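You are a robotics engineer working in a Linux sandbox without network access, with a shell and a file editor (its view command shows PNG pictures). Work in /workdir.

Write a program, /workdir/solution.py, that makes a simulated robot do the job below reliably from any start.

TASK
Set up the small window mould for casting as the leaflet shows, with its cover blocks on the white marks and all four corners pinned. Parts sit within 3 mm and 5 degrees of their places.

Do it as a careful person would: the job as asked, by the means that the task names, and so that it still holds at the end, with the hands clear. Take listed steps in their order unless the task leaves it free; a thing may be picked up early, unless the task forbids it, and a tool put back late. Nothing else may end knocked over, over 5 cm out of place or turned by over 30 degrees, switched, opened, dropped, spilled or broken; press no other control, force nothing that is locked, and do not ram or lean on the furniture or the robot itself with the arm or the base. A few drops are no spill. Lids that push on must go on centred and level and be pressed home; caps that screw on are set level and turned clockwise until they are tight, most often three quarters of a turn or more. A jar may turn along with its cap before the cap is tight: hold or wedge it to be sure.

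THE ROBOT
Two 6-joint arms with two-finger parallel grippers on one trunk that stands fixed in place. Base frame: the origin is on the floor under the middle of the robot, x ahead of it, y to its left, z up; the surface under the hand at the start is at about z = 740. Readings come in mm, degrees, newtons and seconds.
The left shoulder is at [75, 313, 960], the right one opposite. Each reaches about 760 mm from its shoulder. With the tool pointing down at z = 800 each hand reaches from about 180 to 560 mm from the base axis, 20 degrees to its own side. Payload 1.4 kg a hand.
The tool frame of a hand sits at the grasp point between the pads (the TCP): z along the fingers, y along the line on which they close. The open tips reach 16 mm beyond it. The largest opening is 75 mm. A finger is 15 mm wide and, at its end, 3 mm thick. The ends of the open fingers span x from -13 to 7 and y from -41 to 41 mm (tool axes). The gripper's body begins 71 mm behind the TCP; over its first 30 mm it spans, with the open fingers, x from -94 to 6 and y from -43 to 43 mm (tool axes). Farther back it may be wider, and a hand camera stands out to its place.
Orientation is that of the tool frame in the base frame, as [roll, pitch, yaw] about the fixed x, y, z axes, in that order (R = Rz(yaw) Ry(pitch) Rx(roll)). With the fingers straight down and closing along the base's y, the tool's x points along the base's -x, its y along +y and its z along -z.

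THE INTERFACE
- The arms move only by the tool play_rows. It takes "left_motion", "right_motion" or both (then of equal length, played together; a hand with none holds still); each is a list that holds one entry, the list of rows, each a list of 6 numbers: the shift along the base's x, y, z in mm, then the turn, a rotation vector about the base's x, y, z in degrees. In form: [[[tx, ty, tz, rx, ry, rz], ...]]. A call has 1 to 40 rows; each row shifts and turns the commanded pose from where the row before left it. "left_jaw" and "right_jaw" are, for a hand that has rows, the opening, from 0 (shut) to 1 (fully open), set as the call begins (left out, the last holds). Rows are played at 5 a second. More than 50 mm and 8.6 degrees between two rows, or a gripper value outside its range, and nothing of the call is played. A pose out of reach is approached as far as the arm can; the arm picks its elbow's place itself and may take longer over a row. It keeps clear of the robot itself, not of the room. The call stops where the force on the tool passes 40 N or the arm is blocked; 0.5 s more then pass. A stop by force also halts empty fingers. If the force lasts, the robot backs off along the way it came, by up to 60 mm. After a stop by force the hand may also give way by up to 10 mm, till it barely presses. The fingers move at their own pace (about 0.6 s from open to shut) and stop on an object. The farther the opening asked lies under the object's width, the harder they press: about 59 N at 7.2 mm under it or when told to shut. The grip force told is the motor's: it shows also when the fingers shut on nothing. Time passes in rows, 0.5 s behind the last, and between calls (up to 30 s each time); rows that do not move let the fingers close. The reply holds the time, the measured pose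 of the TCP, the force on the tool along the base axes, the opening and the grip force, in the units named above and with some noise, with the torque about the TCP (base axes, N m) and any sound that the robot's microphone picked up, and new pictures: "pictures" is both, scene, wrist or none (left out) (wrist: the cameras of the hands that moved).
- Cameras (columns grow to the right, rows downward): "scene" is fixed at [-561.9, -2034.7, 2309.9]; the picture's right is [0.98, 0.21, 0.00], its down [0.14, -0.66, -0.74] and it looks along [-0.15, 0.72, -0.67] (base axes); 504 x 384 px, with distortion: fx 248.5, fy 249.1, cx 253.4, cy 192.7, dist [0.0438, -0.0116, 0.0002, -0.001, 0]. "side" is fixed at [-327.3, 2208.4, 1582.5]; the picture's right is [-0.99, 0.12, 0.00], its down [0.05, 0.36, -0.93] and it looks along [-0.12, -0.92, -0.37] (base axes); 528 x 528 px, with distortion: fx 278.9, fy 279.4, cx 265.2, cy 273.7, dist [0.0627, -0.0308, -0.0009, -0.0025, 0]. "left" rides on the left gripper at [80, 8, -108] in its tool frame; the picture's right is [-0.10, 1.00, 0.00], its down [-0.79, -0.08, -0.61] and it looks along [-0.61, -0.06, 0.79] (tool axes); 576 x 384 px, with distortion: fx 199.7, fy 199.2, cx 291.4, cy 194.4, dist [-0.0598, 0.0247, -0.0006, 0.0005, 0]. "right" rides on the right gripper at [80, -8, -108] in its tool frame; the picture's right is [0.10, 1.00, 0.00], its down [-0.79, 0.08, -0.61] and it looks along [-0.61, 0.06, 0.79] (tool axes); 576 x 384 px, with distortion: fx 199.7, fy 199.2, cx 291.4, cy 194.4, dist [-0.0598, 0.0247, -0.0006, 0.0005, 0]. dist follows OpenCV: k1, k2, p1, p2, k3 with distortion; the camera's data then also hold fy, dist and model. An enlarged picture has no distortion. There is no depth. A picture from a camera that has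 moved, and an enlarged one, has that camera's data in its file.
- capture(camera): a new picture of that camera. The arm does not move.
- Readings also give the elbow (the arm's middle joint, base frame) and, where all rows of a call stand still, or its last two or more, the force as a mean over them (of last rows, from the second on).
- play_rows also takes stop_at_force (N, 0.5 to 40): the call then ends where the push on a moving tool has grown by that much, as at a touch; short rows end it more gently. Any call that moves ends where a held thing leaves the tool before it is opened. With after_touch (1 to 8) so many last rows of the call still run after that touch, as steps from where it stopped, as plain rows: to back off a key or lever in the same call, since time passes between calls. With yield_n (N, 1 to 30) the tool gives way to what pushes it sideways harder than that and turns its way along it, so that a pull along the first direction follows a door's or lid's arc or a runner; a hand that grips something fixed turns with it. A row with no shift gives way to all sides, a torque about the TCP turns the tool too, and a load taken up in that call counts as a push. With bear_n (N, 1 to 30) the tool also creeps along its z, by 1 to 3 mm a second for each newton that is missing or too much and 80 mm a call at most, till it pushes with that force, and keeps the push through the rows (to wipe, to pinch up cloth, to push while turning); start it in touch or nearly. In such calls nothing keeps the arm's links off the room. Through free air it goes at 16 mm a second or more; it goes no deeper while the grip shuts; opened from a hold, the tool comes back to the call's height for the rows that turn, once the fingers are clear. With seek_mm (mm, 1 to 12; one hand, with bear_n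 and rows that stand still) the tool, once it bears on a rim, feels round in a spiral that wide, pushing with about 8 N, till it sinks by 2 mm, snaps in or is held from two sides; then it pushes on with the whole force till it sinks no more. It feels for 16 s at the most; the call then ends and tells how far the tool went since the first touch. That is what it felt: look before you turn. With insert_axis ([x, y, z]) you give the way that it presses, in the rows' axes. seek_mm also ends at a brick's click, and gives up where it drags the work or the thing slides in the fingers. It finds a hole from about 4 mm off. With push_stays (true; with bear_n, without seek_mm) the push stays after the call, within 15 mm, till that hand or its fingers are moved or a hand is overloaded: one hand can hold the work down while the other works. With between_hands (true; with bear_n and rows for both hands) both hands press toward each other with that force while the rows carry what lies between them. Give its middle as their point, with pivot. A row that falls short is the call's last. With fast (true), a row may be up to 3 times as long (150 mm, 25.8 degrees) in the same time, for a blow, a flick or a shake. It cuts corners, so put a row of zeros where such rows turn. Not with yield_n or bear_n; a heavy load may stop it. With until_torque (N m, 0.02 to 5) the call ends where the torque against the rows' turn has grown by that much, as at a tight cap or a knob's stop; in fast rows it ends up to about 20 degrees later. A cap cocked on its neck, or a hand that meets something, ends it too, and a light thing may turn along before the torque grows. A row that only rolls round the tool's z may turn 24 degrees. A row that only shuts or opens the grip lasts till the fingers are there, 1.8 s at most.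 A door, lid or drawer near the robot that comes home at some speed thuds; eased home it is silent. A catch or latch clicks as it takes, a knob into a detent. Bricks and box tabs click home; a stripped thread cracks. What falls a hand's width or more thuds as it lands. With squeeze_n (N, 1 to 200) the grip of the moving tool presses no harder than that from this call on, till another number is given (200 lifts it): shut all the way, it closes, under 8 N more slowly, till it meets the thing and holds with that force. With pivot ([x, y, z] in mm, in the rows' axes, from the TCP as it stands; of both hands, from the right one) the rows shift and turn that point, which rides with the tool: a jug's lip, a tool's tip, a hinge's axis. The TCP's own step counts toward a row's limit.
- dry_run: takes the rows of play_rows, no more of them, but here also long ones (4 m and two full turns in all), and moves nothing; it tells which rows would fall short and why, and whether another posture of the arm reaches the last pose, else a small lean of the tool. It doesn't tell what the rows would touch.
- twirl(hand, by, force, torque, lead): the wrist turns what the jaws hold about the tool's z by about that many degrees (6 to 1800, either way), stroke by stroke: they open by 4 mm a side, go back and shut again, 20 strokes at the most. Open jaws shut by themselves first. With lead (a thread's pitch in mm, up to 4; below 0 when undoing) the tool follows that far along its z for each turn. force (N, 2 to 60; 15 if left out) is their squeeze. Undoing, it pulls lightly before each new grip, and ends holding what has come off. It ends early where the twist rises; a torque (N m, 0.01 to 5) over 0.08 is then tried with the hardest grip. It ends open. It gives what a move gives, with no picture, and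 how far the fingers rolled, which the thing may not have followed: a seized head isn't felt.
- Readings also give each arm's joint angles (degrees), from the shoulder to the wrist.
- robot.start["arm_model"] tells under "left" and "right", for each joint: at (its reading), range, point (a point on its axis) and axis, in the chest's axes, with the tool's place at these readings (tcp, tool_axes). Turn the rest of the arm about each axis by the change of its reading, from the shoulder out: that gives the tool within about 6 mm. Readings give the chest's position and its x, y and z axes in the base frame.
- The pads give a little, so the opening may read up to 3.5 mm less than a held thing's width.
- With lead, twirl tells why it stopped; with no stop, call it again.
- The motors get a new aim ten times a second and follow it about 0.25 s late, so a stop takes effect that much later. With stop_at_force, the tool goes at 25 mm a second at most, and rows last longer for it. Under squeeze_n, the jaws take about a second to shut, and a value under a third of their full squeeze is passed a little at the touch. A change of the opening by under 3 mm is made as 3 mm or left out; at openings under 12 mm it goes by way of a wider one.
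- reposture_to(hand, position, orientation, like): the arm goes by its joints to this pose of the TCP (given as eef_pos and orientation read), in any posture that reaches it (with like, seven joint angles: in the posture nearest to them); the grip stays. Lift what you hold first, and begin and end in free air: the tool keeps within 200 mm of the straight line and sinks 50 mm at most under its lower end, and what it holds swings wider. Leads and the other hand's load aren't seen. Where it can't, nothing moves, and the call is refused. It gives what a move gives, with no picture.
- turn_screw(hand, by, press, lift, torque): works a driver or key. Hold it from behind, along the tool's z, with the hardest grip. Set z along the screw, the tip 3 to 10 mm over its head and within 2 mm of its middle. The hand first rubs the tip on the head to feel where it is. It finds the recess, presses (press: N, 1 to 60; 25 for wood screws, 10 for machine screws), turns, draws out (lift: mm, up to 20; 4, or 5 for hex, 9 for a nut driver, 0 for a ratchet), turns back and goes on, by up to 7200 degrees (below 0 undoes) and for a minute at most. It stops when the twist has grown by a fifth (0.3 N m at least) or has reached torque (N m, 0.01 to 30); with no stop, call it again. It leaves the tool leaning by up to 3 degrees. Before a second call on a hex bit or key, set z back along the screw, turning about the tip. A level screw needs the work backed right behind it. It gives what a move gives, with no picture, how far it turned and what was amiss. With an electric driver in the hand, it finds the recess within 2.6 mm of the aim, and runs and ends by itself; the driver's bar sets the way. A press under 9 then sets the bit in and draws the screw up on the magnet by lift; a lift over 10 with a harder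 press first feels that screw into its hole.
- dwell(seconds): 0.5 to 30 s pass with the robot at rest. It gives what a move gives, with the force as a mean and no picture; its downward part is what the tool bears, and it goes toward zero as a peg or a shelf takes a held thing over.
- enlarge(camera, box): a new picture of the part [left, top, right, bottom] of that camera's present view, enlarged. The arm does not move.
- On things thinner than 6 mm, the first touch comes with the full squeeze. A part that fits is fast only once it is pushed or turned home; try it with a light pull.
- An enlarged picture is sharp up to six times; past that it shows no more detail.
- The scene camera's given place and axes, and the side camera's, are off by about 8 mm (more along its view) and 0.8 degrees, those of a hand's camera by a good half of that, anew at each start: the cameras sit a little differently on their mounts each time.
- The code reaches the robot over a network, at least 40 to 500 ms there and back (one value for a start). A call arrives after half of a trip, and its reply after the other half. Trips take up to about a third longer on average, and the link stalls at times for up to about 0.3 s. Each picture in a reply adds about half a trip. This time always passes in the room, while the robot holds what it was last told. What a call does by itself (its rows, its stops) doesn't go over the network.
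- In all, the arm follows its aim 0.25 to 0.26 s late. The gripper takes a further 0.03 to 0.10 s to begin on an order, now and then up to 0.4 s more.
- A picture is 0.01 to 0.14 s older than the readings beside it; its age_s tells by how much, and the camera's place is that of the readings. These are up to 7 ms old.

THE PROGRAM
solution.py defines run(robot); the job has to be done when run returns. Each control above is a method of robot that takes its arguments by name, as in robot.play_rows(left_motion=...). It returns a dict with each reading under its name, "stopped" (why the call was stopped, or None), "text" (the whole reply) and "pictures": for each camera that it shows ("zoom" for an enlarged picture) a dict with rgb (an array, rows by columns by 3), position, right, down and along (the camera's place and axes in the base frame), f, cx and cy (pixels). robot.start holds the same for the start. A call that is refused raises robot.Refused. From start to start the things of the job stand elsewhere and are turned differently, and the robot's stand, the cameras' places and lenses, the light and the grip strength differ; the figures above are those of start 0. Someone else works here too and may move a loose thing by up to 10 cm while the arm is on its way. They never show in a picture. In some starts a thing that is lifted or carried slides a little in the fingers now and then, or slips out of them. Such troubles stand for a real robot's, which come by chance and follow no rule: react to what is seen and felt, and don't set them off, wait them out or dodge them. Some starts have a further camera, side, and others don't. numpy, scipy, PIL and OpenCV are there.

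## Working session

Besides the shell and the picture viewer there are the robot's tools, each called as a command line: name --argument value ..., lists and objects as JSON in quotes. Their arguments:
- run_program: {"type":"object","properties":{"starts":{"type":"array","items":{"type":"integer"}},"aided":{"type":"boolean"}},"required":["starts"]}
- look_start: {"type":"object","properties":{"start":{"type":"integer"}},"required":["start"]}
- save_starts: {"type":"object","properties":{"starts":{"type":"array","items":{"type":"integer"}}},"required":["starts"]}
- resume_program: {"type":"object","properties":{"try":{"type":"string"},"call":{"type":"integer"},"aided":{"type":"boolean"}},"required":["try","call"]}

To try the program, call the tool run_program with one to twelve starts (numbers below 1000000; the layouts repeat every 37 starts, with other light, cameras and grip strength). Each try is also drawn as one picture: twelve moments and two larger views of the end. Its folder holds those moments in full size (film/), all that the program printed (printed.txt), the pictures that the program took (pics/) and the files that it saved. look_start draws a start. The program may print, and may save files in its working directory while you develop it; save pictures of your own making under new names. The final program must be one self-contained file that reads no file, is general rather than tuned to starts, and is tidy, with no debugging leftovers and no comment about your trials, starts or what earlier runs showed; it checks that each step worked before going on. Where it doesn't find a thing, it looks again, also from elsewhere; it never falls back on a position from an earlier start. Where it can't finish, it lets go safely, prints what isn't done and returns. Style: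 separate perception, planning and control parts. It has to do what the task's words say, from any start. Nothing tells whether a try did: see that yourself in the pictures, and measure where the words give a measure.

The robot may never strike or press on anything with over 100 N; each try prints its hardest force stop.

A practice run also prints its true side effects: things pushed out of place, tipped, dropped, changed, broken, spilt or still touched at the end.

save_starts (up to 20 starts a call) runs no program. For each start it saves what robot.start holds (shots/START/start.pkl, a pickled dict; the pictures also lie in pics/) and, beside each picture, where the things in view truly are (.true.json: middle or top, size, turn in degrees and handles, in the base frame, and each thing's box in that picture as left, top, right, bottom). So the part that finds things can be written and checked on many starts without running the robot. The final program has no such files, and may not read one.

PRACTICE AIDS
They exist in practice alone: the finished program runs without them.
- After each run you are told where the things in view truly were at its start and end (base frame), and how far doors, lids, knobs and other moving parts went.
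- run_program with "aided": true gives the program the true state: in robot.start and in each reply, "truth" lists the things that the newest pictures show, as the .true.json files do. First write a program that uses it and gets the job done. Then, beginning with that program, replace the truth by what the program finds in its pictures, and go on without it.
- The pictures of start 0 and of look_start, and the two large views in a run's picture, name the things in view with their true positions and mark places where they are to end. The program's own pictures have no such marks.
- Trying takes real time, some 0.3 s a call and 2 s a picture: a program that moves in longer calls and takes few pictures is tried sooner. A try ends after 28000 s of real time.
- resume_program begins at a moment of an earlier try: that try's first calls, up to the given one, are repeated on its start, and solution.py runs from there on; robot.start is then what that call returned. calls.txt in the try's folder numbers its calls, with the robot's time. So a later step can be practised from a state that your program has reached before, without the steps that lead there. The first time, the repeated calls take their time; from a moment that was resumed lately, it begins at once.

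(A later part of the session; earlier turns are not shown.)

```bash
cd /workdir && cat src/k_scout.py src/c_parts.py
```

```text
# ============================================================================ the job: getting about and looking

class Scout:
    """Keeps the picture of the room, moves the hands through it and looks around."""

    ABOVE_ALL = 75.0

    def __init__(self, robot):
        self.hands = [Hand(robot, side) for side in SIDES]
        self.rng = np.random.default_rng(0)
        self.trunk, self.mould, self.is_bare = Thing(TRUNK, np.eye(4)), None, None
        self.things, self.floor = [self.trunk], self.ABOVE_ALL
        self.set_world(flat(400, 50, 745))

    def set_world(self, origin):
        for hand in self.hands:
            hand.model.robot_place = inv(origin) @ hand.model.robot_place
        self.trunk.pose = inv(origin) @ self.trunk.pose

    @property
    def screens(self):
        return [(TRUNK.shape, self.trunk.pose, 8)]

    def other(self, hand):
        return self.hands[hand is self.hands[0]]

    def room(self, hand, skip=None, parked=False):
        """What the hand has to keep clear of, with the other arm where it is or parked."""
        other = self.other(hand)
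        boxes = [(t.pose, t.kind.boxes) for t in self.things if t not in (hand.held, skip)]
        return Room(boxes + arm_boxes(other.model, PARKED if parked else other.q), self.floor)

    def balls(self, hand):
        balls = hand_balls(hand.opening)
        return np.vstack([balls, held_balls(hand.held.kind, hand.grip)]) if hand.held else balls

    def go(self, hand, goal, rest=3):
        """Takes the hand, with what it holds, to the goal's joint readings."""
        hand.nudge = np.eye(4)
        if np.abs(goal - hand.q).max() > 0.3:
            route = plan_route(hand, self.room(hand), self.balls(hand), goal, self.rng)
            if route is None:
                raise Trouble(f'the {hand.side} hand finds no free way')
            hand.travel(*route, rest=rest)

    def park(self, hand):
        if np.abs(hand.q - PARKED).max() > 6:
            self.go(hand, PARKED)

    def take_turn(self, hand):
        """Makes way for this hand."""
        self.park(self.other(hand))
        hand.nudge = np.eye(4)

    def look(self, hand, focus=()):
        """A Shot; if it shows the mould, the camera's place is measured on it and the arm's model learns."""
        shot, other = hand.shoot(focus), self.other(hand)
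        shot.add_hand(inv(shot.camera) @ other.tool, other.opening)
        shot.fixed = fix_camera(shot, self.things)
        if shot.fixed:
            hand.model.learn(hand.q, hand.load(hand.q), shot.camera, shot.cov)
            hand.believe(shot.camera)
        return shot

    def start_up(self):
        """Finds the mould, calibrates both arms on it and takes stock of the bench."""
        for hand in self.hands:
            hand.resync()
            hand.set_jaw(4)
        shots = {}
        for hand in self.hands:
            self.take_turn(hand)
            self.meet_mould(hand)
            shots[hand] = list(self.calibrate(hand))[2:]
        (read_a, true_a), (read_b, true_b) = (hand.model.anchor() for hand in self.hands)
        turn = rot('z', np.degrees(np.arctan2(*(true_b - true_a)[1::-1]) - np.arctan2(*(read_b - read_a)[1::-1])))
        self.trunk.pose = frame(turn, (true_a + true_b - turn @ (read_a + read_b)) / 2)
        chart = self.survey(shots)
        for kind in (LONG_WALL, SHORT_WALL, FRAME, PIN_BLOCK, BAR, ROD, RACK, PIN, BLOCK):
            self.take_stock(chart, kind, kind.stored if kind in (ROD, BAR) else kind.rests[:1] + kind.stored)
        self.floor, self.is_bare = TABLE, chart.bareness()

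    def meet_mould(self, hand):
        """Finds the mould with a camera whose place is still known only roughly."""
        middle = np.array([(x, y, 0.0) for x in (-60, 0, 60) for y in (-80, 0, 80)])
        room = self.room(hand)
        for attempt in range(8):
            poses = viewpoints(hand, room, middle * (1 + attempt / 3), (330, 420), self.rng, 60 + 500 // (1 + attempt) ** 2, 60)
            worth = view_worth(poses @ hand.model.seat, middle * 1.8, self.screens).sum(1)
            self.go(hand, hand.joints(poses[np.argmax(worth + 3 * -poses[:, 2, 2])]))
            shot = hand.shoot()
            pose = find_mould(shot)
            if pose is not None:
                if self.mould is None:
                    self.set_world(flat(*pose[:2, 3], 0, yaw_of(pose)))
                    self.mould = Thing(MOULD, np.eye(4))
                    self.things += [self.mould, Thing(BENCH_BACK, np.eye(4))]
                return hand.model.learn(hand.q, 0.0, inv(pose) @ shot.camera, np.diag([0.5, 0.5, 0.5, 0.15, 0.15, 0.15]) ** 2)
        raise Trouble('the mould is nowhere to be seen')

    def calibrate(self, hand, views=9):
        """Looks at the mould from the postures about which the arm's model is the least sure."""
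        for _ in range(2 * views):
            done = len(hand.model.sightings)
            if done >= views:
                return
            poses = viewpoints(hand, self.room(hand), MOULD_FEATURES, (200, 380), self.rng, 500, 50 if done < 4 else 25)
            poses = poses[np.argsort(-view_worth(poses @ hand.model.seat, MOULD_FEATURES, self.screens).sum(1).clip(0, 4.5), kind='stable')[:25]]
            qs = hand.joints(poses)
            unsure = np.array([np.sqrt(np.diag(hand.model.camera_spread(q)) @ (1, 1, 1, 9, 9, 9)) for q in qs])
            self.go(hand, qs[np.argmin(np.abs(unsure - 14))])
            shot = self.look(hand)
            if shot.fixed:
                yield shot
        if len(hand.model.sightings) < 5:
            raise Trouble(f'the {hand.side} camera does not make out the mould')

    def best_view(self, hand, cells, wanted, distances=(260, 400)):
        """(worth, pose) of the viewpoint that shows the most of the wanted cells."""
        targets = cells[self.rng.choice(len(cells), 200, p=wanted / wanted.sum())]
        poses = viewpoints(hand, self.room(hand), targets, distances, self.rng, 400)
        if not len(poses):
            return 0.0, None
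        worth = view_worth(poses @ hand.model.seat, cells, self.screens) @ wanted
        worth = worth / (1 + np.abs(hand.joints(poses) - hand.q).max(1) / 400)
        return worth.max(), poses[np.argmax(worth)]

    def sweep(self, hand, cells, wanted, views, enough=3.0):
        """Shots that cover the wanted cells of the table; what they show is struck off."""
        self.take_turn(hand)
        for _ in range(views):
            worth, pose = self.best_view(hand, cells, wanted)
            if worth < enough:
                return
            self.go(hand, hand.joints(pose))
            shot = self.look(hand)
            wanted *= 1 - 0.8 * view_worth(shot.camera[None], cells, self.screens)[0] * shot.shows(cells, self.things)
            yield shot

    def paint(self, hand, shots):
        """Tells the shots what the bench's wood looks like to this hand's camera."""
        hand.wood += [tones for tones in (wood_tones(shot, self.things) for shot in shots) if tones is not None]
        for shot in shots:
            shot.wood = np.median(hand.wood, axis=0)
        return shots

    def survey(self, earlier):
        """A Chart of the whole bench, from new shots and each hand's earlier ones."""
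        shots = []
        for hand, side in zip(self.hands[::-1], (-1, 1)):
            wanted = (side * BENCH[:, 1] > -40) * OFF_MOULD * 1.0
            shots += self.paint(hand, earlier.get(hand, []) + list(self.sweep(hand, BENCH, wanted, 8)))
        return Chart(shots, self.trunk)

    def all_of(self, kind):
        return [thing for thing in self.things if thing.kind is kind]

    def open_goals(self, kind):
        return [goal for goal in kind.goals if not any(thing.goal is goal for thing in self.things)]

    def take_stock(self, chart, kind, rests):
        """Adds the missing things of a kind that the chart shows. Tells whether all are known now."""
        missing = max(len(kind.goals), 1) - len(self.all_of(kind))
        found = find_things(chart, kind, self.things, missing, rests) if missing else []
        self.things += found
        return len(found) == missing

    def nearest_hands(self, place):
        return sorted(self.hands, key=lambda hand: norm(place - hand.model.anchor()[1]))

    def search_near(self, last):
        """Looks for a thing around the place where it was last."""
        kind, place, shots = last.kind, last.centre, []
        near = norm(BENCH[:, :2] - place[:2], axis=1) < 110 + kind.radius
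        for hand in self.nearest_hands(place) if near.any() else ():
            fresh = self.paint(hand, list(self.sweep(hand, BENCH[near], np.ones(near.sum()), 4, enough=1.0)))
            shots, known = shots + fresh, len(self.things)
            if fresh:
                self.take_stock(Chart(shots, self.trunk, place[:2] - 150 - kind.radius, place[:2] + 150 + kind.radius), kind, kind.rests[:1] + kind.stored)
            if len(self.things) > known:
                return

    def look_at(self, hand, thing, cov=None, distances=(230, 350), least=20.0):
        """A Shot with close-ups of the thing's features, from where the hand sees them best; None if it can't.

        Views across the direction in which the thing's place is known worst, by its covariance, are preferred.
        """
        other, room = self.other(hand), self.room(hand)
        poses = viewpoints(hand, room, thing.centre[None], distances, self.rng, 1200, least)
        if other.held:
            side = np.sign(hand.model.anchor()[1][1] - other.model.anchor()[1][1])
            nearest = (side * carry(other.tool, [(0, 0, 0), (-44, 0, -166)])[:, 1]).max()
            poses = poses[side * poses[:, 1, 3] > nearest + 130]
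        if not len(poses):
            return None
        poses = poses[:150]
        cameras, groups = poses @ hand.model.seat, [group[::len(group) // 4 + 1] for group in thing.features]
        screens = self.screens + [(shape, other.tool, 8) for shape in (PALM, *FINGERS.values())]
        near = [(t.kind.shape, t.pose, -0.5) for t in self.things if t is self.mould
                or (t is not thing and t.kind in (FRAME, LONG_WALL, SHORT_WALL) and distances_between(t, thing).min() < 30)]
        shown = np.array([view_worth(cameras, group, screens + near).mean(1) for group in groups])
        worth = shown.min(0) + shown.mean(0) + 0.5 * view_worth(cameras, MOULD_FEATURES, screens).mean(1)
        if cov is not None:
            worth *= 1.3 - (unit(cameras[:, :3, 3] - thing.centre) @ np.linalg.eigh(cov[:3, :3])[1][:, -1]) ** 2
        self.go(hand, hand.joints(poses[np.argmax(worth / (1 + np.abs(hand.joints(poses) - hand.q).max(1) / 600))]))
        return self.look(hand, thing.features)

def mirrored(solids, axes='xy'):
    flips = itertools.product(*[(1, -1) if axis in axes else (1,) for axis in 'xyz'])
    return [solid * flip for flip in flips for solid in solids]


def turns(axis, count):
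    return [frame(rot(axis, 360 * i / count)) for i in range(count)]


Grasp = collections.namedtuple('Grasp', 'tool width rough cost')
Grasp.__doc__ = """The tool's pose in a thing's frame and the thing's width there. A rough grasp may turn the thing in the jaws."""
JAW_PLAY = 9.0


def pinches(point, across, down, width, depths, cost=0.0, leans=np.arange(-54, 55, 6), skews=(0,), length=0.0, rough=False):
    """Grasps that close along `across` on a point, which lies `depth` from the TCP towards the fingertips.

    A shallower hold costs more, and so does one that is askew on a face of this length.
    """
    upright = np.c_[np.cross(across, down), across, down]
    return [Grasp(frame(upright @ rot('z', skew) @ rot('y', lean), point) @ shift(0.5, 0, -depth),
                  round(rot('z', -abs(skew))[0] @ (width, length, 0)), rough or skew != 0, cost + depth / 10 + abs(skew) / 15)
            for lean, depth, skew in itertools.product(leans, depths, skews)]


class Kind:
    """What is known beforehand about one kind of thing.

    rests are its poses on a level surface at z = 0, the usual one first, and stored is its pose in its holder.
    goals are its places in the mould; from `entry` above them it first meets the mould, and `press` N seat it.
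    colour is (hue, hue's half width, least and most saturation) against the bench's wood, see Shot.tint.
    """

    def __init__(self, name, shape, hull=None, kg=0.0, centre=(0, 0, 0), symmetries=(np.eye(4),), rests=(np.eye(4),),
                 stored=(), grasps=(), goals=(), entry=0.0, press=0.0, squeeze=200, colour=None, painted=None):
        self.name, self.shape, self.kg, self.centre, self.colour = name, shape, kg, np.array(centre, float), colour
        self.boxes = np.array([(solid.min(0), solid.max(0)) for solid in hull or shape.solids])
        self.symmetries, self.rests, self.stored = np.array(symmetries), list(rests), list(stored)
        self.painted = painted or shape
        self.middle = (self.painted.corners.min(0) + self.painted.corners.max(0)) / 2
        self.grasps, self.goals, self.entry, self.press, self.squeeze = list(grasps), list(goals), entry, press, squeeze
        self.radius = norm(shape.corners - self.centre, axis=1).max()
        self.small = self.radius < 50
        self.axes = np.eye(3) if len(symmetries) < 24 else np.eye(3)[[np.ptp(shape.corners, axis=0).argmax()]]
        self.outline = shape.points[np.unique((shape.points / max(self.radius / 12, 4)).round(), axis=0, return_index=True)[1]]


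class Thing:
    """A thing in the room; `goal` is the place in the mould that it is in, `bound_for` one that it is on its way to."""

    def __init__(self, kind, pose):
        self.kind, self.pose, self.goal, self.bound_for = kind, pose, None, None

    @property
    def centre(self):
        return carry(self.pose, self.kind.centre)

    @property
    def features(self):
        """Groups of points that tell best where the thing is: all of a small one, else its two ends."""
        points = self.kind.outline
        ends = [points] if self.kind.small else [points[side * points[:, 0] > points[:, 0].max() - 32] for side in (1, -1)]
        return [carry(self.pose, group) for group in ends]

    def misfit(self, pose):
        """By how many mm and degrees the thing is off a pose."""
        kind = self.kind
        cosines = ((kind.axes @ (pose @ kind.symmetries)[:, :3, :3].transpose(0, 2, 1)) * (kind.axes @ self.pose[:3, :3].T)).sum(2)
        off = carry(inv(pose), self.centre) - kind.centre
        return norm(off * (1, 0.5 if kind.shape.endless else 1, 0.6)), np.degrees(np.arccos(min(cosines.min(1).max(), 1)))


def mould_kind():
    """The pallet with its core. Its frame, on the plate's top with x away from the robot, is the world frame."""
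    plate, ends = box(-149.8, 149.8, -184.8, 184.8, -4.6, 0), mirrored([box(-72.5, 72.5, 107.1, 110, 0, 31.9)], 'y')
    notches = (-66, -22, 22, 66)
    lefts = [[(-110, 19.3), (-110, 31.9)]] + [[(y + 6.5, 19.3), (y + 6.5, 28.9), (y + 8.5, 31.9)] for y in notches]
    rights = [[(y - 6.5, 19.3), (y - 6.5, 28.9), (y - 8.5, 31.9)] for y in notches] + [[(110, 19.3), (110, 31.9)]]
    sides = [box(69.5, 72.5, -110, 110, 0, 19.3)] + [prism(a + b, 69.5, 72.5) for a, b in zip(lefts, rights)]
    post = np.vstack([box(59, 69, 96.5, 106.5, 0, 36), box(59, 65, 96.5, 102.5, 44, 44)[::2]])
    studs = mirrored([post, lathe(127.5, 110, [(0, 3.5), (11, 3.5), (16, 1.4)])])
    marks = [(x, y, 0.1) + np.array([(1, 1, 0), (1, -1, 0), (-1, -1, 0), (-1, 1, 0)]) * (16.1, 13.1, 0) for x, y in MARKS]
    return Kind('mould', Shape([plate] + ends + mirrored(sides, 'x') + studs, marks, spacing=1.5),
                hull=[plate] + ends + mirrored([box(69.5, 72.5, -110, 110, 0, 31.9)], 'x') + studs)


def round_bar(length, radius):
    return Shape([lathe(0, 0, [(-length / 2, radius), (length / 2, radius)])[:, [2, 0, 1]]], swell=0.3, endless=True)


X, Y, Z = np.eye(3)
TABLE = -5.0
MARKS = np.array([(92.5, 100), (92.5, -100), (-92.5, -100), (-92.5, 100)])
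MOULD = mould_kind()
FAR_LEANS = (24, 34, 40, 45, 50)

BLOCK = Kind(
    'cover block', Shape(mirrored([prism([(14, 0), (0, 0), (13, 17), (7, 17), (0, 8.9)], -10, 10)], 'y')),
    hull=[box(-10, 10, -14, 14, 0, 17)], kg=0.02, centre=(0, 0, 8), symmetries=turns('z', 2),
    rests=[IDENTITY, frame(rot('y', 90), (0, 0, 10)), frame(rot('x', -93.4), (0, 0, 14)), frame(rot('x', 180), (0, 0, 17))],
    grasps=[grasp for z in (8, 11) for y, across, width in ((0, X, 20), (8, X, 20), (-8, X, 20), (0, Y, 27))
            for grasp in pinches((0, y, z), across, -Z, width, (11.5, 13.5), abs(y) / 10)]
    + [grasp for y in (12, -12) for grasp in pinches((0, y, 12.5), X, -Z, 20, (13.5,), 1.6)]
    + [grasp for across, width in ((X, 20), (Y, 27))
       for grasp in pinches((0, 0, 8.5), across, Z, width, (12.5,), 0.5, np.arange(-120, 121, 6))]
    + [grasp for across, width, length in ((X, 20, 28), (Y, 27, 20))
       for grasp in pinches((0, 0, 11), across, -Z, width, (12.5,), 1, FAR_LEANS, (-24, -12, 12, 24), length)],
    goals=[flat(x, y, 0, 90) for x, y in MARKS], squeeze=20, colour=(139, 28, 0.035, 0.2))
ROD = Kind(
    'ribbed rod', round_bar(270, 2.8), kg=0.06, symmetries=[a @ b for a in turns('z', 2) for b in turns('x', 24)],
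    rests=[shift(z=3)], stored=[shift(z=19)], grasps=pinches((0, 0, 0), Y, -Z, 6, (9, 12, 14)),
    goals=[flat(x, 0, 13.5, 90) for x in (92.5, -92.5)], entry=6.5, colour=(-25, 16, 0.08, 0.5))
BAR = Kind(
    'grille bar', round_bar(200, 6), kg=0.178, symmetries=ROD.symmetries,
    rests=[shift(z=6)], stored=[shift(z=22)], grasps=pinches((0, 0, 0), Y, -Z, 12, (8, 12)),
    goals=[flat(0, y, 25.4) for y in (66, 22, -22, -66)], entry=12.5, colour=(130, 22, 0.055, 0.3))
FRAME = Kind(
    'core frame', Shape(mirrored([box(-110, 110, 69.5, 72.5, 0, 18)], 'y') + mirrored([box(107, 110, -72.5, 72.5, 0, 18)], 'x')
                        + [box(-7.5, 7.5, -72.5, 72.5, 2.5, 18)]),
    kg=0.43, centre=(0, 0, 10.5), symmetries=turns('z', 2),
    grasps=[grasp for y in (0, 22, -22, 44, -44) for grasp in pinches((0, y, 14.5), X, -Z, 15, (5, 9, 12), abs(y) / 20)]
    + [grasp for x in (-22, 22) for grasp in pinches((x, 71, 11), Y, -Z, 3, (7,), 3, rough=True)],
    goals=[flat(0, 0, 31.9, 90)], entry=12.5, press=2, colour=(-86, 15, 0.11, 9))
LONG_WALL = Kind(
    'long wall', Shape([box(-176, 176, 0, 3, 0, 50), box(-176, 176, 0, 25, 0, 3)] + mirrored([box(151.3, 176, 0, 27, 47, 50)], 'x'),
                       bores=[(1, 110, 15, 0, 3, 4.4), (1, -110, 15, 0, 3, 4.4), (2, 164, 15, 47, 50, 4.7), (3, -164, 15, 47, 50, 4.7)]),
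    kg=0.6, centre=(0, 5.7, 19),
    grasps=[grasp for across in (Y, -Y) for grasp in pinches((0, 1.5, 41), across, -Z, 3, (2, 8, 12))],
    goals=[flat(112.5, 0, 0, -90), flat(-112.5, 0, 0, 90)], entry=16, press=2, colour=(125, 15, 0.16, 9))
SHORT_WALL = Kind(
    'short wall', Shape([box(-139.5, 139.5, 0, 26, 50, 53), box(-112, 112, 0, 3, 0, 50), box(-111, 111, 0, 26, 0, 3)],
                        bores=[(0, 127.5, 14, 50, 53, 4.6), (0, -127.5, 14, 50, 53, 4.6)]),
    kg=0.5, centre=(0, 7.8, 28),
    grasps=[grasp for across in (Y, -Y) for grasp in pinches((0, 13, 51.5), across, -Z, 26, (2, 6, 10))],
    goals=[flat(0, 150, 0, 0), flat(0, -150, 0, 180)], entry=50, press=2, colour=(-161, 18, 0.08, 9))
PIN_HEAD = lathe(0, 0, [(29.5, 8.85), (45.7, 8.85)])
PIN = Kind(
    'corner pin', Shape([PIN_HEAD, lathe(0, 0, [(0, 1.45), (8, 4), (29.5, 4)])], swell=0.3),
    kg=0.03, centre=(0, 0, 33), symmetries=turns('z', 24),
    rests=[frame(rot('y', 90), (-33, 0, 9)), frame(rot('y', 180), (0, 0, 45.7))], stored=[shift(z=4.5)],
    grasps=pinches((0, 0, 39.5), Y, -Z, 18, (12, 14.7), leans=np.outer((1, -1), (8, 24, 36, 40, 44, 48, 52, 56, 62, 70, 80, 90, 100, 110, 118, 124, 130, 135, 140)).ravel())
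    + [grasp for across in (Y, -Y)
       for grasp in pinches((0, 0, 38), across, X, 18, (14,), 1, (0, 12) + FAR_LEANS, (-32, -16, 16, 32), 16.5)],
    goals=[flat(x, y, 23.5) for x in (127.5, -127.5) for y in (164, -164)], entry=29.5, press=7, squeeze=40,
    colour=(0, 11, 0.16, 9), painted=Shape([PIN_HEAD]))
STEPS = (BLOCK, ROD, BAR, FRAME, LONG_WALL, SHORT_WALL, PIN)

RACK = Kind('bar rest', Shape(mirrored([box(62, 78, -110, 110, 0, 16)], 'x')),
            hull=mirrored([box(62, 78, -110, 110, 0, 23)], 'x') + [box(-62, 62, -84, 84, 0, 6)],
            centre=(0, 0, 8), symmetries=turns('z', 2), colour=(-56, 15, 0.06, 0.45))
PIN_BLOCK = Kind('pin block', Shape([box(-42, 42, -42, 42, 0, 34)]), centre=(0, 0, 17), symmetries=turns('z', 4),
                 colour=(-60, 18, 0.06, 0.5))
TRUNK = Kind('trunk', Shape([box(-160, 160, -435, 435, 797, 858)], spacing=3),
             hull=[box(-160, 160, -435, 435, 797, 858), box(-70, 20, -50, 50, 858, 1500)]
             + mirrored([box(22, 98, 262, 338, 858, 915), box(10, 110, 250, 350, 915, 1000)], 'y'))
BENCH_BACK = Kind('back of the bench', Shape([box(388, 700, -175, 700, TABLE, 270), box(335, 700, -620, -280, TABLE, 46)], spacing=50))
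```

```bash
cd /workdir && cat src/f_shots.py src/g_chart.py
```

```text
# ============================================================================ perception: the mould and single things

def finger_shape(sign):
    inner = [(7, 0, 16), (-8, 0, 16), (-89, 0, -46), (-89, 0, -60), (7, 0, -60)]
    outer = [(7, 3, 16), (-8, 3, 16), (7, 24, -46), (7, 24, -60), (-89, 24, -46), (-89, 24, -60)]
    return Shape([np.array(inner + outer, float) * (1, sign, 1)], spacing=50)


FINGERS = {sign: finger_shape(sign) for sign in (1, -1)}
PALM = Shape([box(-150, 8, -80, 80, -170, -52)], spacing=200)


def adjoint(T):
    """Carries a small twist from the frame T into the frame that T is given in."""
    R = T[:3, :3]
    return np.block([[R, np.radians(np.cross(T[:3, 3], R.T).T)], [np.zeros((3, 3)), R]])


class Shot:
    """The pictures that a hand's camera took from one place, and that place (camera) with its covariance."""

    def __init__(self, pictures, camera, cov, seat, opening):
        self.views, self.camera, self.cov = [View(picture) for picture in pictures], camera, cov
        self.fixed, self.wood, self.hands = False, None, []
        self.add_hand(inv(seat), opening)

    def add_hand(self, tool, opening):
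        """Takes note of a hand in the picture; tool is its pose in the camera's frame."""
        self.hands += [(PALM, tool, 0)] + [(FINGERS[s], tool @ shift(y=s * opening / 2), 1.2) for s in (1, -1)]

    def blockers(self, things, skip=None):
        """(shape, pose in the camera's frame, margin) of the hands and the things."""
        back = inv(self.camera)
        return self.hands + [(t.kind.shape, back @ t.pose, {MOULD: 0, TRUNK: 5}.get(t.kind, 0.7)) for t in things if t is not skip]

    def sights(self, shape, pose, blockers, **options):
        """One Sight of the shape for each picture; pose(x) is in the camera's frame."""
        found = []
        for view in self.views:
            turn = inv(view.stated) @ self.views[0].stated
            found.append(Sight(view, shape, lambda x, turn=turn: turn @ pose(x),
                               [(other, turn @ place, margin) for other, place, margin in blockers], **options))
        return found

    def shows(self, points, things=(), skip=None):
        """Which of the world's points are in the picture and not hidden."""
        local = carry(inv(self.camera), points)
        seen = self.views[0].shows(local)
        for shape, place, margin in self.blockers(things, skip):
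            back = inv(place)
            seen[seen] = ~shape.hides(back[:3, 3], carry(back, local[seen]), margin)
        return seen

    def tones(self):
        """For each pixel the logarithms of red over green, of blue over green and of green."""
        red, green, blue = np.log(cv2.GaussianBlur(self.views[0].image, (0, 0), 0.7) + 4).transpose(2, 0, 1)
        return np.dstack([red - green, blue - green, green])

    def unmasked(self):
        """1 where a pixel is clear of the hand."""
        view = self.views[0]
        pixels = np.mgrid[4:view.height:8, 4:view.width:8][::-1].reshape(2, -1).T
        far, clear = 1000 * view.rays(pixels), np.ones(len(pixels), bool)
        for shape, place, margin in self.blockers(()):
            clear &= ~shape.hides(inv(place)[:3, 3], carry(inv(place), far), margin + 2)
        return cv2.resize(clear.reshape(view.height // 8, -1).astype(np.float32), (view.width, view.height)) ** 4

    def tint(self, colour):
        """How much each pixel has a kind's colour, 0 to 1; without a colour, how much it is like bare wood."""
        red, blue, light = (self.tones - self.wood).astype(np.float32).transpose(2, 0, 1)
        saturation = np.hypot(red, blue)
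        if colour is None:
            return np.clip(2.5 - saturation / 0.035, 0, 1) * np.clip(4 + light / 0.2, 0, 1)
        hue, width, least, most = colour
        tint = np.clip(2 - np.abs(wrap(np.degrees(np.arctan2(blue, red)) - hue)) / width, 0, 1)
        tint *= np.clip(1.3 * (saturation / least - 1), 0, 1) * np.clip(6 - 5 * saturation / most, 0, 1)
        return tint * np.clip(3 + light / 0.25, 0, 1) if least < 0.06 else tint

    def on_level(self, pixels, z):
        rays = self.views[0].rays(pixels) @ self.camera[:3, :3].T
        return self.camera[:3, 3] + rays * ((z - self.camera[2, 3]) / np.minimum(rays[:, 2:], -1e-3))


def white_marks(shot, level):
    """Places on the level of small white patches on a dark ground, the likeliest first."""
    white = cv2.GaussianBlur(shot.views[0].image.min(2), (0, 0), 0.8)
    ground = cv2.medianBlur(white.astype(np.uint8), 41).astype(np.float32)
    count, labels, stats, centres = cv2.connectedComponentsWithStats(((white > 1.45 * ground + 10) & (white > 110)).astype(np.uint8))
    found = []
    for i in (i for i in range(1, count) if stats[i, 4] >= 12):
        p = shot.on_level(centres[i] + np.array([(0, 0), (1, 0), (0, 1)]), level)
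        area = stats[i, 4] * norm(np.cross(p[1] - p[0], p[2] - p[0]))
        patch = (labels == i).astype(np.uint8)
        rim = cv2.dilate(patch, np.ones((13, 13))) > cv2.dilate(patch, np.ones((5, 5)))
        dark = np.percentile(white[rim], 80) / np.percentile(white[patch > 0], 70)
        if 150 < area < 1500 and dark < 0.68 and norm(p[0, :2] - shot.camera[:2, 3]) < 700:
            found.append((min(area, 700) * (1 - dark), p[0, :2]))
    return [place for _, place in sorted(found, key=lambda mark: -mark[0])]


def find_mould(shot):
    """The mould's pose, from pairs of white marks checked by its edges, or None."""
    marks, guesses = white_marks(shot, 0.0)[:5], []
    for (a, b), (i, j) in itertools.product(itertools.combinations(marks, 2), itertools.permutations(range(4), 2)):
        span = MARKS[j] - MARKS[i]
        if i < 2 and abs(norm(b - a) / norm(span) - 1) < 0.13:
            yaw = np.degrees(np.arctan2(*(b - a)[::-1]) - np.arctan2(*span[::-1]))
            pose = flat(*((a + b) / 2 - rot('z', yaw)[:2, :2] @ (MARKS[i] + MARKS[j]) / 2), 0, wrap(yaw, 180))
            places = carry(pose, np.c_[MARKS, np.zeros(4)])[:, :2]
            guesses.append((sum(max(0, 1 - norm(places - mark, axis=1).min() / 35) for mark in marks), pose))
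    for _, pose in sorted(guesses, key=lambda guess: -guess[0])[:8]:
        for spread in ([8, 8, 10, 2.5, 2.5, 3], [3, 3, 4, 1, 1, 1]):
            seen = inv(shot.camera) @ pose
            fit = Fit(shot.sights(MOULD.shape, lambda x: seen @ twist(x), shot.hands, gap=4), spread_of(spread))
            pose = pose @ twist(fit.x)
        if fit.support > 0.62 and fit.count > 150:
            return pose
    return None


def fix_camera(shot, things, widen=2.0):
    """Measures the camera's place against the mould and the parts that are in it. Tells whether that worked."""
    marks = [t for t in things if t.kind is MOULD or (t.goal is not None and t.kind in (FRAME, LONG_WALL, SHORT_WALL))]
    cov = shot.cov * widen ** 2
    for _ in range(2 if np.sqrt(np.trace(cov[:3, :3])) > 12 else 1):
        back = inv(shot.camera)
        sights = [sight for t in marks for sight in shot.sights(
            t.kind.shape, lambda x, seen=back @ t.pose: inv(twist(x)) @ seen, shot.blockers(things, t), gap=4)]
        fit = Fit(sights, cov)
        if fit.count < 80 or fit.support < 0.45:
            return False
        shot.camera, shot.cov = shot.camera @ twist(fit.x), fit.cov
        cov = np.diag([2, 2, 2, 0.6, 0.6, 0.6]) ** 2
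    return True


def nudged(pose, centre, x):
    """The pose, shifted and turned about the centre by a twist along the world's axes."""
    return shift(*centre) @ twist(x) @ shift(*-centre) @ pose


def is_standing_pin(thing):
    return thing.kind is PIN and lean_of(thing.pose) < 20


def spread_of(sigmas, axes=np.eye(3)):
    """The covariance of a twist along the world's axes, from standard deviations along other axes."""
    root = np.kron(np.eye(2), axes) * (np.array(sigmas) + 0.01)
    return root @ root.T


def doubt(cov):
    """The standard deviation of a place, in the direction in which it is known worst."""
    return np.sqrt(np.linalg.eigvalsh(cov[:3, :3])[-1])


def fit_thing(shots, thing, things, cov, search):
    """The Fit of a twist about the thing's centre that lays it on the shots' edges."""
    pose, centre = thing.pose, thing.centre
    return Fit([sight for shot in shots for sight in shot.sights(
        thing.kind.shape, lambda x, back=inv(shot.camera): back @ nudged(pose, centre, x), shot.blockers(things, thing),
        gap=2.0 if thing.kind.small else 3.0)], cov, search)


def best_fit(shots, thing, things, cov, starts):
    """Gives the thing the pose that explains the edges best. Returns the Fit and the start that led there.

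    A wide search can be lured away by strong edges nearby, so a narrow one is a rival to it.
    """
    tried = []
    for start, shares in [(starts[0], (0.1, 0.1))] + [(start, (1.0, 0.16)) for start in starts]:
        thing.pose = start
        for share, search in zip(shares, (True, False)):
            fit = fit_thing(shots, thing, things, share * cov, search)
            thing.pose = nudged(thing.pose, thing.centre, fit.x)
        tried.append((fit, start, thing.pose))
        if len(starts) == 1 and thing.kind.small and fit.support > 0.88:
            break
    fit, start, thing.pose = max(tried, key=lambda entry: entry[0].score)
    return fit, start


def rival_poses(thing, slides=(0,), turned=True):
    """Poses that a rough sighting leaves open: slid along the thing's length, or turned where it rests."""
    kind, yaws = thing.kind, (0,)
    if turned and kind.small and not is_standing_pin(thing):
        yaws = range(0, 180 if kind is BLOCK else 360, 30)
    elif turned and len(kind.symmetries) == 1:
        yaws = (0, 180)
    return [nudged(thing.pose @ shift(slide), carry(thing.pose, kind.middle), (0, 0, 0, 0, 0, yaw))
            for slide in (slides if kind in (LONG_WALL, SHORT_WALL) else (0,)) for yaw in yaws]


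def bar_ends(shot, thing, things):
    """For each end of a round bar that the shot shows: how far along its axis it is off, and the variance of that.

    The end is where the bar's side stops looking as it does farther in.
    """
    half, radius = thing.kind.shape.corners[:, :2].max(0)
    eye, beyond = carry(inv(thing.pose), shot.camera[:3, 3]), np.arange(-70, 36, 0.25)
    angles = np.arctan2(eye[2], eye[1]) + np.radians(np.linspace(-36, 36, 5))
    for sign in (1, -1):
        side = np.stack(np.broadcast_arrays(sign * (half + beyond[:, None]), radius * np.cos(angles), radius * np.sin(angles)), -1)
        side = carry(thing.pose, side)
        unhidden, found = shot.shows(side[:, 2], things, thing), []
        for view in shot.views:
            local = carry(inv(view.stated) @ shot.views[0].stated @ inv(shot.camera), side)
            seen, pixels = unhidden & view.shows(local[:, 2]), view.project(local)
            red, green, blue = np.log(view.colours(pixels) + 8).transpose(2, 0, 1)
            looks = ndimage.gaussian_filter1d(np.dstack([red - green, blue - green, green / 4]), 1.5, axis=0)
            end = -18.0
            for _ in range(2):
                inner = seen & (beyond < end - 3) & (beyond > end - 30)
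                if inner.sum() < 30:
                    break
                unlike = norm(looks - np.median(looks[inner], axis=0), axis=2).mean(1)
                evidence = np.clip(1 - unlike / (2 * np.percentile(unlike[inner], 75) + 0.035), -0.7, 0.7) * seen
                total = np.cumsum(evidence)
                k = np.argmax(total)
                end = beyond[k]
            else:
                if 40 < k < len(beyond) - 24 and seen[k - 16:k + 16].all() and total[k] - total[k + 20] > 4:
                    mm_per_pixel = 0.25 / norm(pixels[k + 1, 2] - pixels[k, 2])
                    face = radius * max(sign * eye[0] - half, 0) / norm(eye[1:])
                    found.append((sign * (end - face), 0.3 + mm_per_pixel ** 2 + face ** 2))
        if found:
            yield min(found, key=lambda entry: entry[1])


def measure(shot, thing, things, cov, starts=None):
    """Corrects the thing's pose, whose covariance is cov, and the camera's by the edges of one shot.

    What the picture shows of their relative pose is shared out by how uncertain each is.
    Returns the Fit and the thing's new covariance.
    """
    A = adjoint(shift(*-thing.centre) @ shot.camera)
    both = cov + A @ shot.cov @ A.T
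    fit, start = best_fit([shot], thing, things, both, starts or [thing.pose])
    seen, centre, gain = thing.pose, carry(start, thing.kind.centre), cov @ inv(both)
    thing.pose = nudged(start, centre, gain @ np.r_[thing.centre - centre, step(start, seen)[3:]])
    shot.camera = thing.pose @ inv(seen) @ shot.camera
    cov = cov - gain @ cov + gain @ inv(inv(both) + fit.information) @ gain.T
    ends = np.array(list(bar_ends(shot, thing, things) if thing.kind.shape.endless else ()))
    if len(ends):
        slide, weight = np.average(ends[:, 0], weights=1 / ends[:, 1], returned=True)
        along = np.r_[thing.pose[:3, 0], 0, 0, 0]
        gain = cov @ along / (along @ both @ along + 1 / weight + (np.var(ends[:, 0]) if len(ends) == 2 else 1.5))
        thing.pose, cov = thing.pose @ shift(gain @ along * slide), cov - np.outer(gain, along @ cov)
    return fit, cov



# ============================================================================ perception: finding things on the bench

BENCH = np.array([(x, y, TABLE) for x in range(-200, 401, 30) for y in range(-630, 631, 30)], float)
OFF_MOULD = (np.abs(BENCH[:, 0]) > 160) | (np.abs(BENCH[:, 1]) > 195)
MOULD_FEATURES = np.array([(x, y, 0.0) for x in (-110, 0, 110) for y in (-130, 0, 130)])


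def view_worth(cameras, points, screens):
    """How well each camera shows each point: 1 if near, from above and clear of the hand.

    screens are (shape, pose, margin) of what else may be in the way.
    """
    rays = points - cameras[:, None, :3, 3]
    local, distance = rays @ cameras[:, :3, :3], norm(rays, axis=2)
    x, y = np.moveaxis(local[..., :2] / np.maximum(local[..., 2:], 1), 2, 0)
    shown = (np.abs(x) < 1.35) & (y > -0.92) & (y < np.minimum(-0.18 + 1.1 * np.abs(x), 0.33))
    for shape, pose, margin in screens:
        local = carry(inv(pose), points)
        for row, eye in zip(shown, carry(inv(pose), cameras[:, :3, 3])):
            row[row] = ~shape.hides(eye, local[row], margin)
    return shown * np.clip((560 - distance) / 200, 0, 1) * np.clip((-rays[..., 2] / distance - 0.45) / 0.3, 0, 1)


def wood_tones(shot, things):
    """The tones of the bench's top in this shot, or None if it shows little of it."""
    cells = BENCH[OFF_MOULD][shot.shows(BENCH[OFF_MOULD], things)]
    if len(cells) < 60:
        return None
    u, v = shot.views[0].project(carry(inv(shot.camera), cells)).round().astype(int).T
    return np.median(shot.tones[v, u], axis=0)


def look_up(grid, low, cell, places):
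    cells = np.clip((places - low) / cell, 0, np.array(grid.shape) - 1).astype(int)
    return grid[cells[..., 0], cells[..., 1]]


class Chart:
    """Part of the bench from above, as several shots show it. Rows run along x, columns along y."""

    CELL, COARSE = 2.5, 8

    def __init__(self, shots, trunk, low=(-240, -660), high=(440, 660)):
        self.shots, self.trunk, self.low, self.layers = shots, trunk, np.array(low, float), {}
        self.size = np.ceil((np.array(high) - low) / self.CELL / self.COARSE).astype(int)

    def bareness(self):
        """A function that tells which (x, y) places show the bench's bare wood."""
        return functools.partial(look_up, self.layer(None, TABLE) > 0.3, self.low, self.CELL)

    def layer(self, colour, z):
        """At each cell of this height, the share of the views in which it has the colour."""
        if (colour, z) not in self.layers:
            grid = self.low + (np.indices(self.size).reshape(2, -1).T + 0.5) * self.CELL * self.COARSE
            points, size = np.c_[grid, np.full(len(grid), z)], tuple(self.size[::-1] * self.COARSE)
            total, weights = 0.0, 0.002
            for shot in self.shots:
                rays, view = points - shot.camera[:3, 3], shot.views[0]
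                local, distance = rays @ shot.camera[:3, :3], norm(rays, axis=1)
                weight = np.clip((650 - distance) / 300, 0, 1) ** 2 * np.clip(-3 * rays[:, 2] / distance - 1, 0, 1)
                weight *= local[:, 2] > 0.42 * distance
                back = inv(self.trunk.pose)
                weight *= ~self.trunk.kind.shape.hides(carry(back, shot.camera[:3, 3]), carry(back, points), 12)
                if weight.any():
                    pixels = cv2.resize(view.project(local).reshape(*self.size, 2).astype(np.float32), size)
                    seen = cv2.remap(np.dstack([shot.tint(colour), shot.unmasked]), pixels, None, cv2.INTER_LINEAR)
                    weight = cv2.resize(weight.reshape(self.size).astype(np.float32), size) * seen[..., 1] ** 2
                    total, weights = total + weight * seen[..., 0], weights + weight
            self.layers[colour, z] = (total / weights + np.zeros(size[::-1])).astype(np.float32)
        return self.layers[colour, z]

    def guesses(self, kind, rest, count):
        """The likeliest (score, pose) of a thing that rests so, from its colour inside its footprint and not around."""
        corners = carry(rest, kind.painted.corners)
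        low, high = corners.min(0), corners.max(0)
        levels = [(low[2] + high[2]) / 2] if high[2] - low[2] < 21 else [low[2] + 1.5, high[2] - 1.5]
        pool = 1 if kind.small or len(levels) == 1 else 2
        middle, reach = (low + high) / 2 * (1, 1, 0), int((norm(high[:2] - low[:2]) / 2 + 15) / self.CELL / pool)
        flat_grid = (np.indices((2 * reach + 1,) * 2).reshape(2, -1).T - reach) * self.CELL * pool + middle[:2]
        stencils = []
        for z in levels:
            distance = kind.painted.distance(carry(inv(rest), np.c_[flat_grid, np.full(len(flat_grid), z)]))
            inside, around = distance < 1.2 * pool - 0.4, (distance > 4) & (distance < 10)
            stencil = (inside / inside.sum() - 0.7 * around / around.sum()).reshape(2 * reach + 1, -1)
            layer = cv2.resize(self.layer(kind.colour, round(z, 1)), None, fx=1 / pool, fy=1 / pool, interpolation=cv2.INTER_AREA)
            stencils.append((layer, stencil.astype(np.float32)))
        period = 360 if len(kind.symmetries) == 1 else 180
        yaws = np.linspace(0, period, max(int(period * reach / 100), 1) if kind.painted is kind.shape else 1, endpoint=False)
        best, best_yaw = np.zeros_like(stencils[0][0]), np.zeros_like(stencils[0][0])
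        for yaw in yaws:
            turn = cv2.getRotationMatrix2D((reach, reach), yaw, 1)
            score = np.mean([cv2.filter2D(layer, -1, cv2.warpAffine(stencil, turn, stencil.shape), borderType=cv2.BORDER_CONSTANT)
                             for layer, stencil in stencils], axis=0)
            best_yaw[score > best], best = yaw, np.maximum(best, score)
        peaks = np.argwhere((best == ndimage.maximum_filter(best, 7)) & (best > 0.15))
        peaks = sorted(peaks, key=lambda cell: -best[tuple(cell)])[:count]
        return [(best[tuple(cell)], flat(*self.low + (cell + 0.5) * self.CELL * pool, 0, best_yaw[tuple(cell)]) @ shift(*-middle) @ rest)
                for cell in peaks]


def distances_between(thing, other):
    """How far the points along each thing's edges are from the other thing; negative if inside."""
    if norm(thing.centre - other.centre) > thing.kind.radius + other.kind.radius + 30:
        return np.array([30.0])
    return np.concatenate([b.kind.shape.distance(carry(inv(b.pose) @ a.pose, a.kind.outline)) for a, b in ((thing, other), (other, thing))])


def is_possible(thing, things):
    """Whether the thing can be where it seems to be, beside the things that are known."""
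    x, y, _ = thing.centre
    if not (-215 < x < 430 and abs(y) < 655):
        return False
    if is_standing_pin(thing) and not any(t.kind is PIN_BLOCK and norm((t.centre - thing.centre)[:2]) < 45 for t in things):
        return False
    for other in things:
        if other.kind is TRUNK or (other.kind is PIN_BLOCK and is_standing_pin(thing)):
            continue
        apart = distances_between(thing, other)
        if other.kind is thing.kind and (norm((other.centre - thing.centre)[:2]) < 11 or np.mean(apart < 2) > 0.35):
            return False
        if apart.min() < (-1.2 if other.kind in (LONG_WALL, SHORT_WALL, ROD) else -3.5):
            return False
    return True


def best_shots(shots, thing, things, count=3):
    points = carry(thing.pose, thing.kind.outline[::3])
    worth = [shot.shows(points, things, thing).mean() / max(norm(thing.centre - shot.camera[:3, 3]), 200) ** 2
             if shot.shows(points).any() else 0 for shot in shots]
    return [shots[i] for i in np.argsort(worth)[::-1][:count] if worth[i] > 0.25 * max(worth)]


def find_things(chart, kind, things, count, rests):
    """Up to `count` further things of a kind: guessed from the chart, confirmed by their edges."""
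    guesses = sorted((guess for rest in rests for guess in chart.guesses(kind, shift(z=TABLE) @ rest, 40)),
                     key=lambda guess: -guess[0])
    fixtures, found = [t for t in things if t.kind in (MOULD, BENCH_BACK, PIN_BLOCK, kind)], []
    guesses = [(score, Thing(kind, pose)) for score, pose in guesses if score > 0.25]
    for _, thing in guesses:
        if (np.abs(thing.centre[:2]) < (150, 185)).all():
            thing.pose = shift(z=-TABLE) @ thing.pose
    for score, thing in [guess for guess in guesses if is_possible(guess[1], fixtures)][:count + 4]:
        shots = best_shots(chart.shots, thing, things)
        if shots:
            cov = spread_of((2.5, 2.5, 0, 0, 0, 10) if kind.small else (5, 5, 0, 0, 0, 1))
            fit, _ = best_fit(shots, thing, things, cov, rival_poses(thing))
            if fit.count > 25 and fit.support > 0.35:
                found.append((fit.support + 0.5 * score, thing))
                thing.dev = (fit.support, score)
    accepted = []
    for merit, thing in sorted(found, key=lambda entry: -entry[0]):
        if len(accepted) < count and merit > (0.9 if kind.small else 0.7) and is_possible(thing, things + accepted):
            accepted.append(thing)
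    return accepted
```

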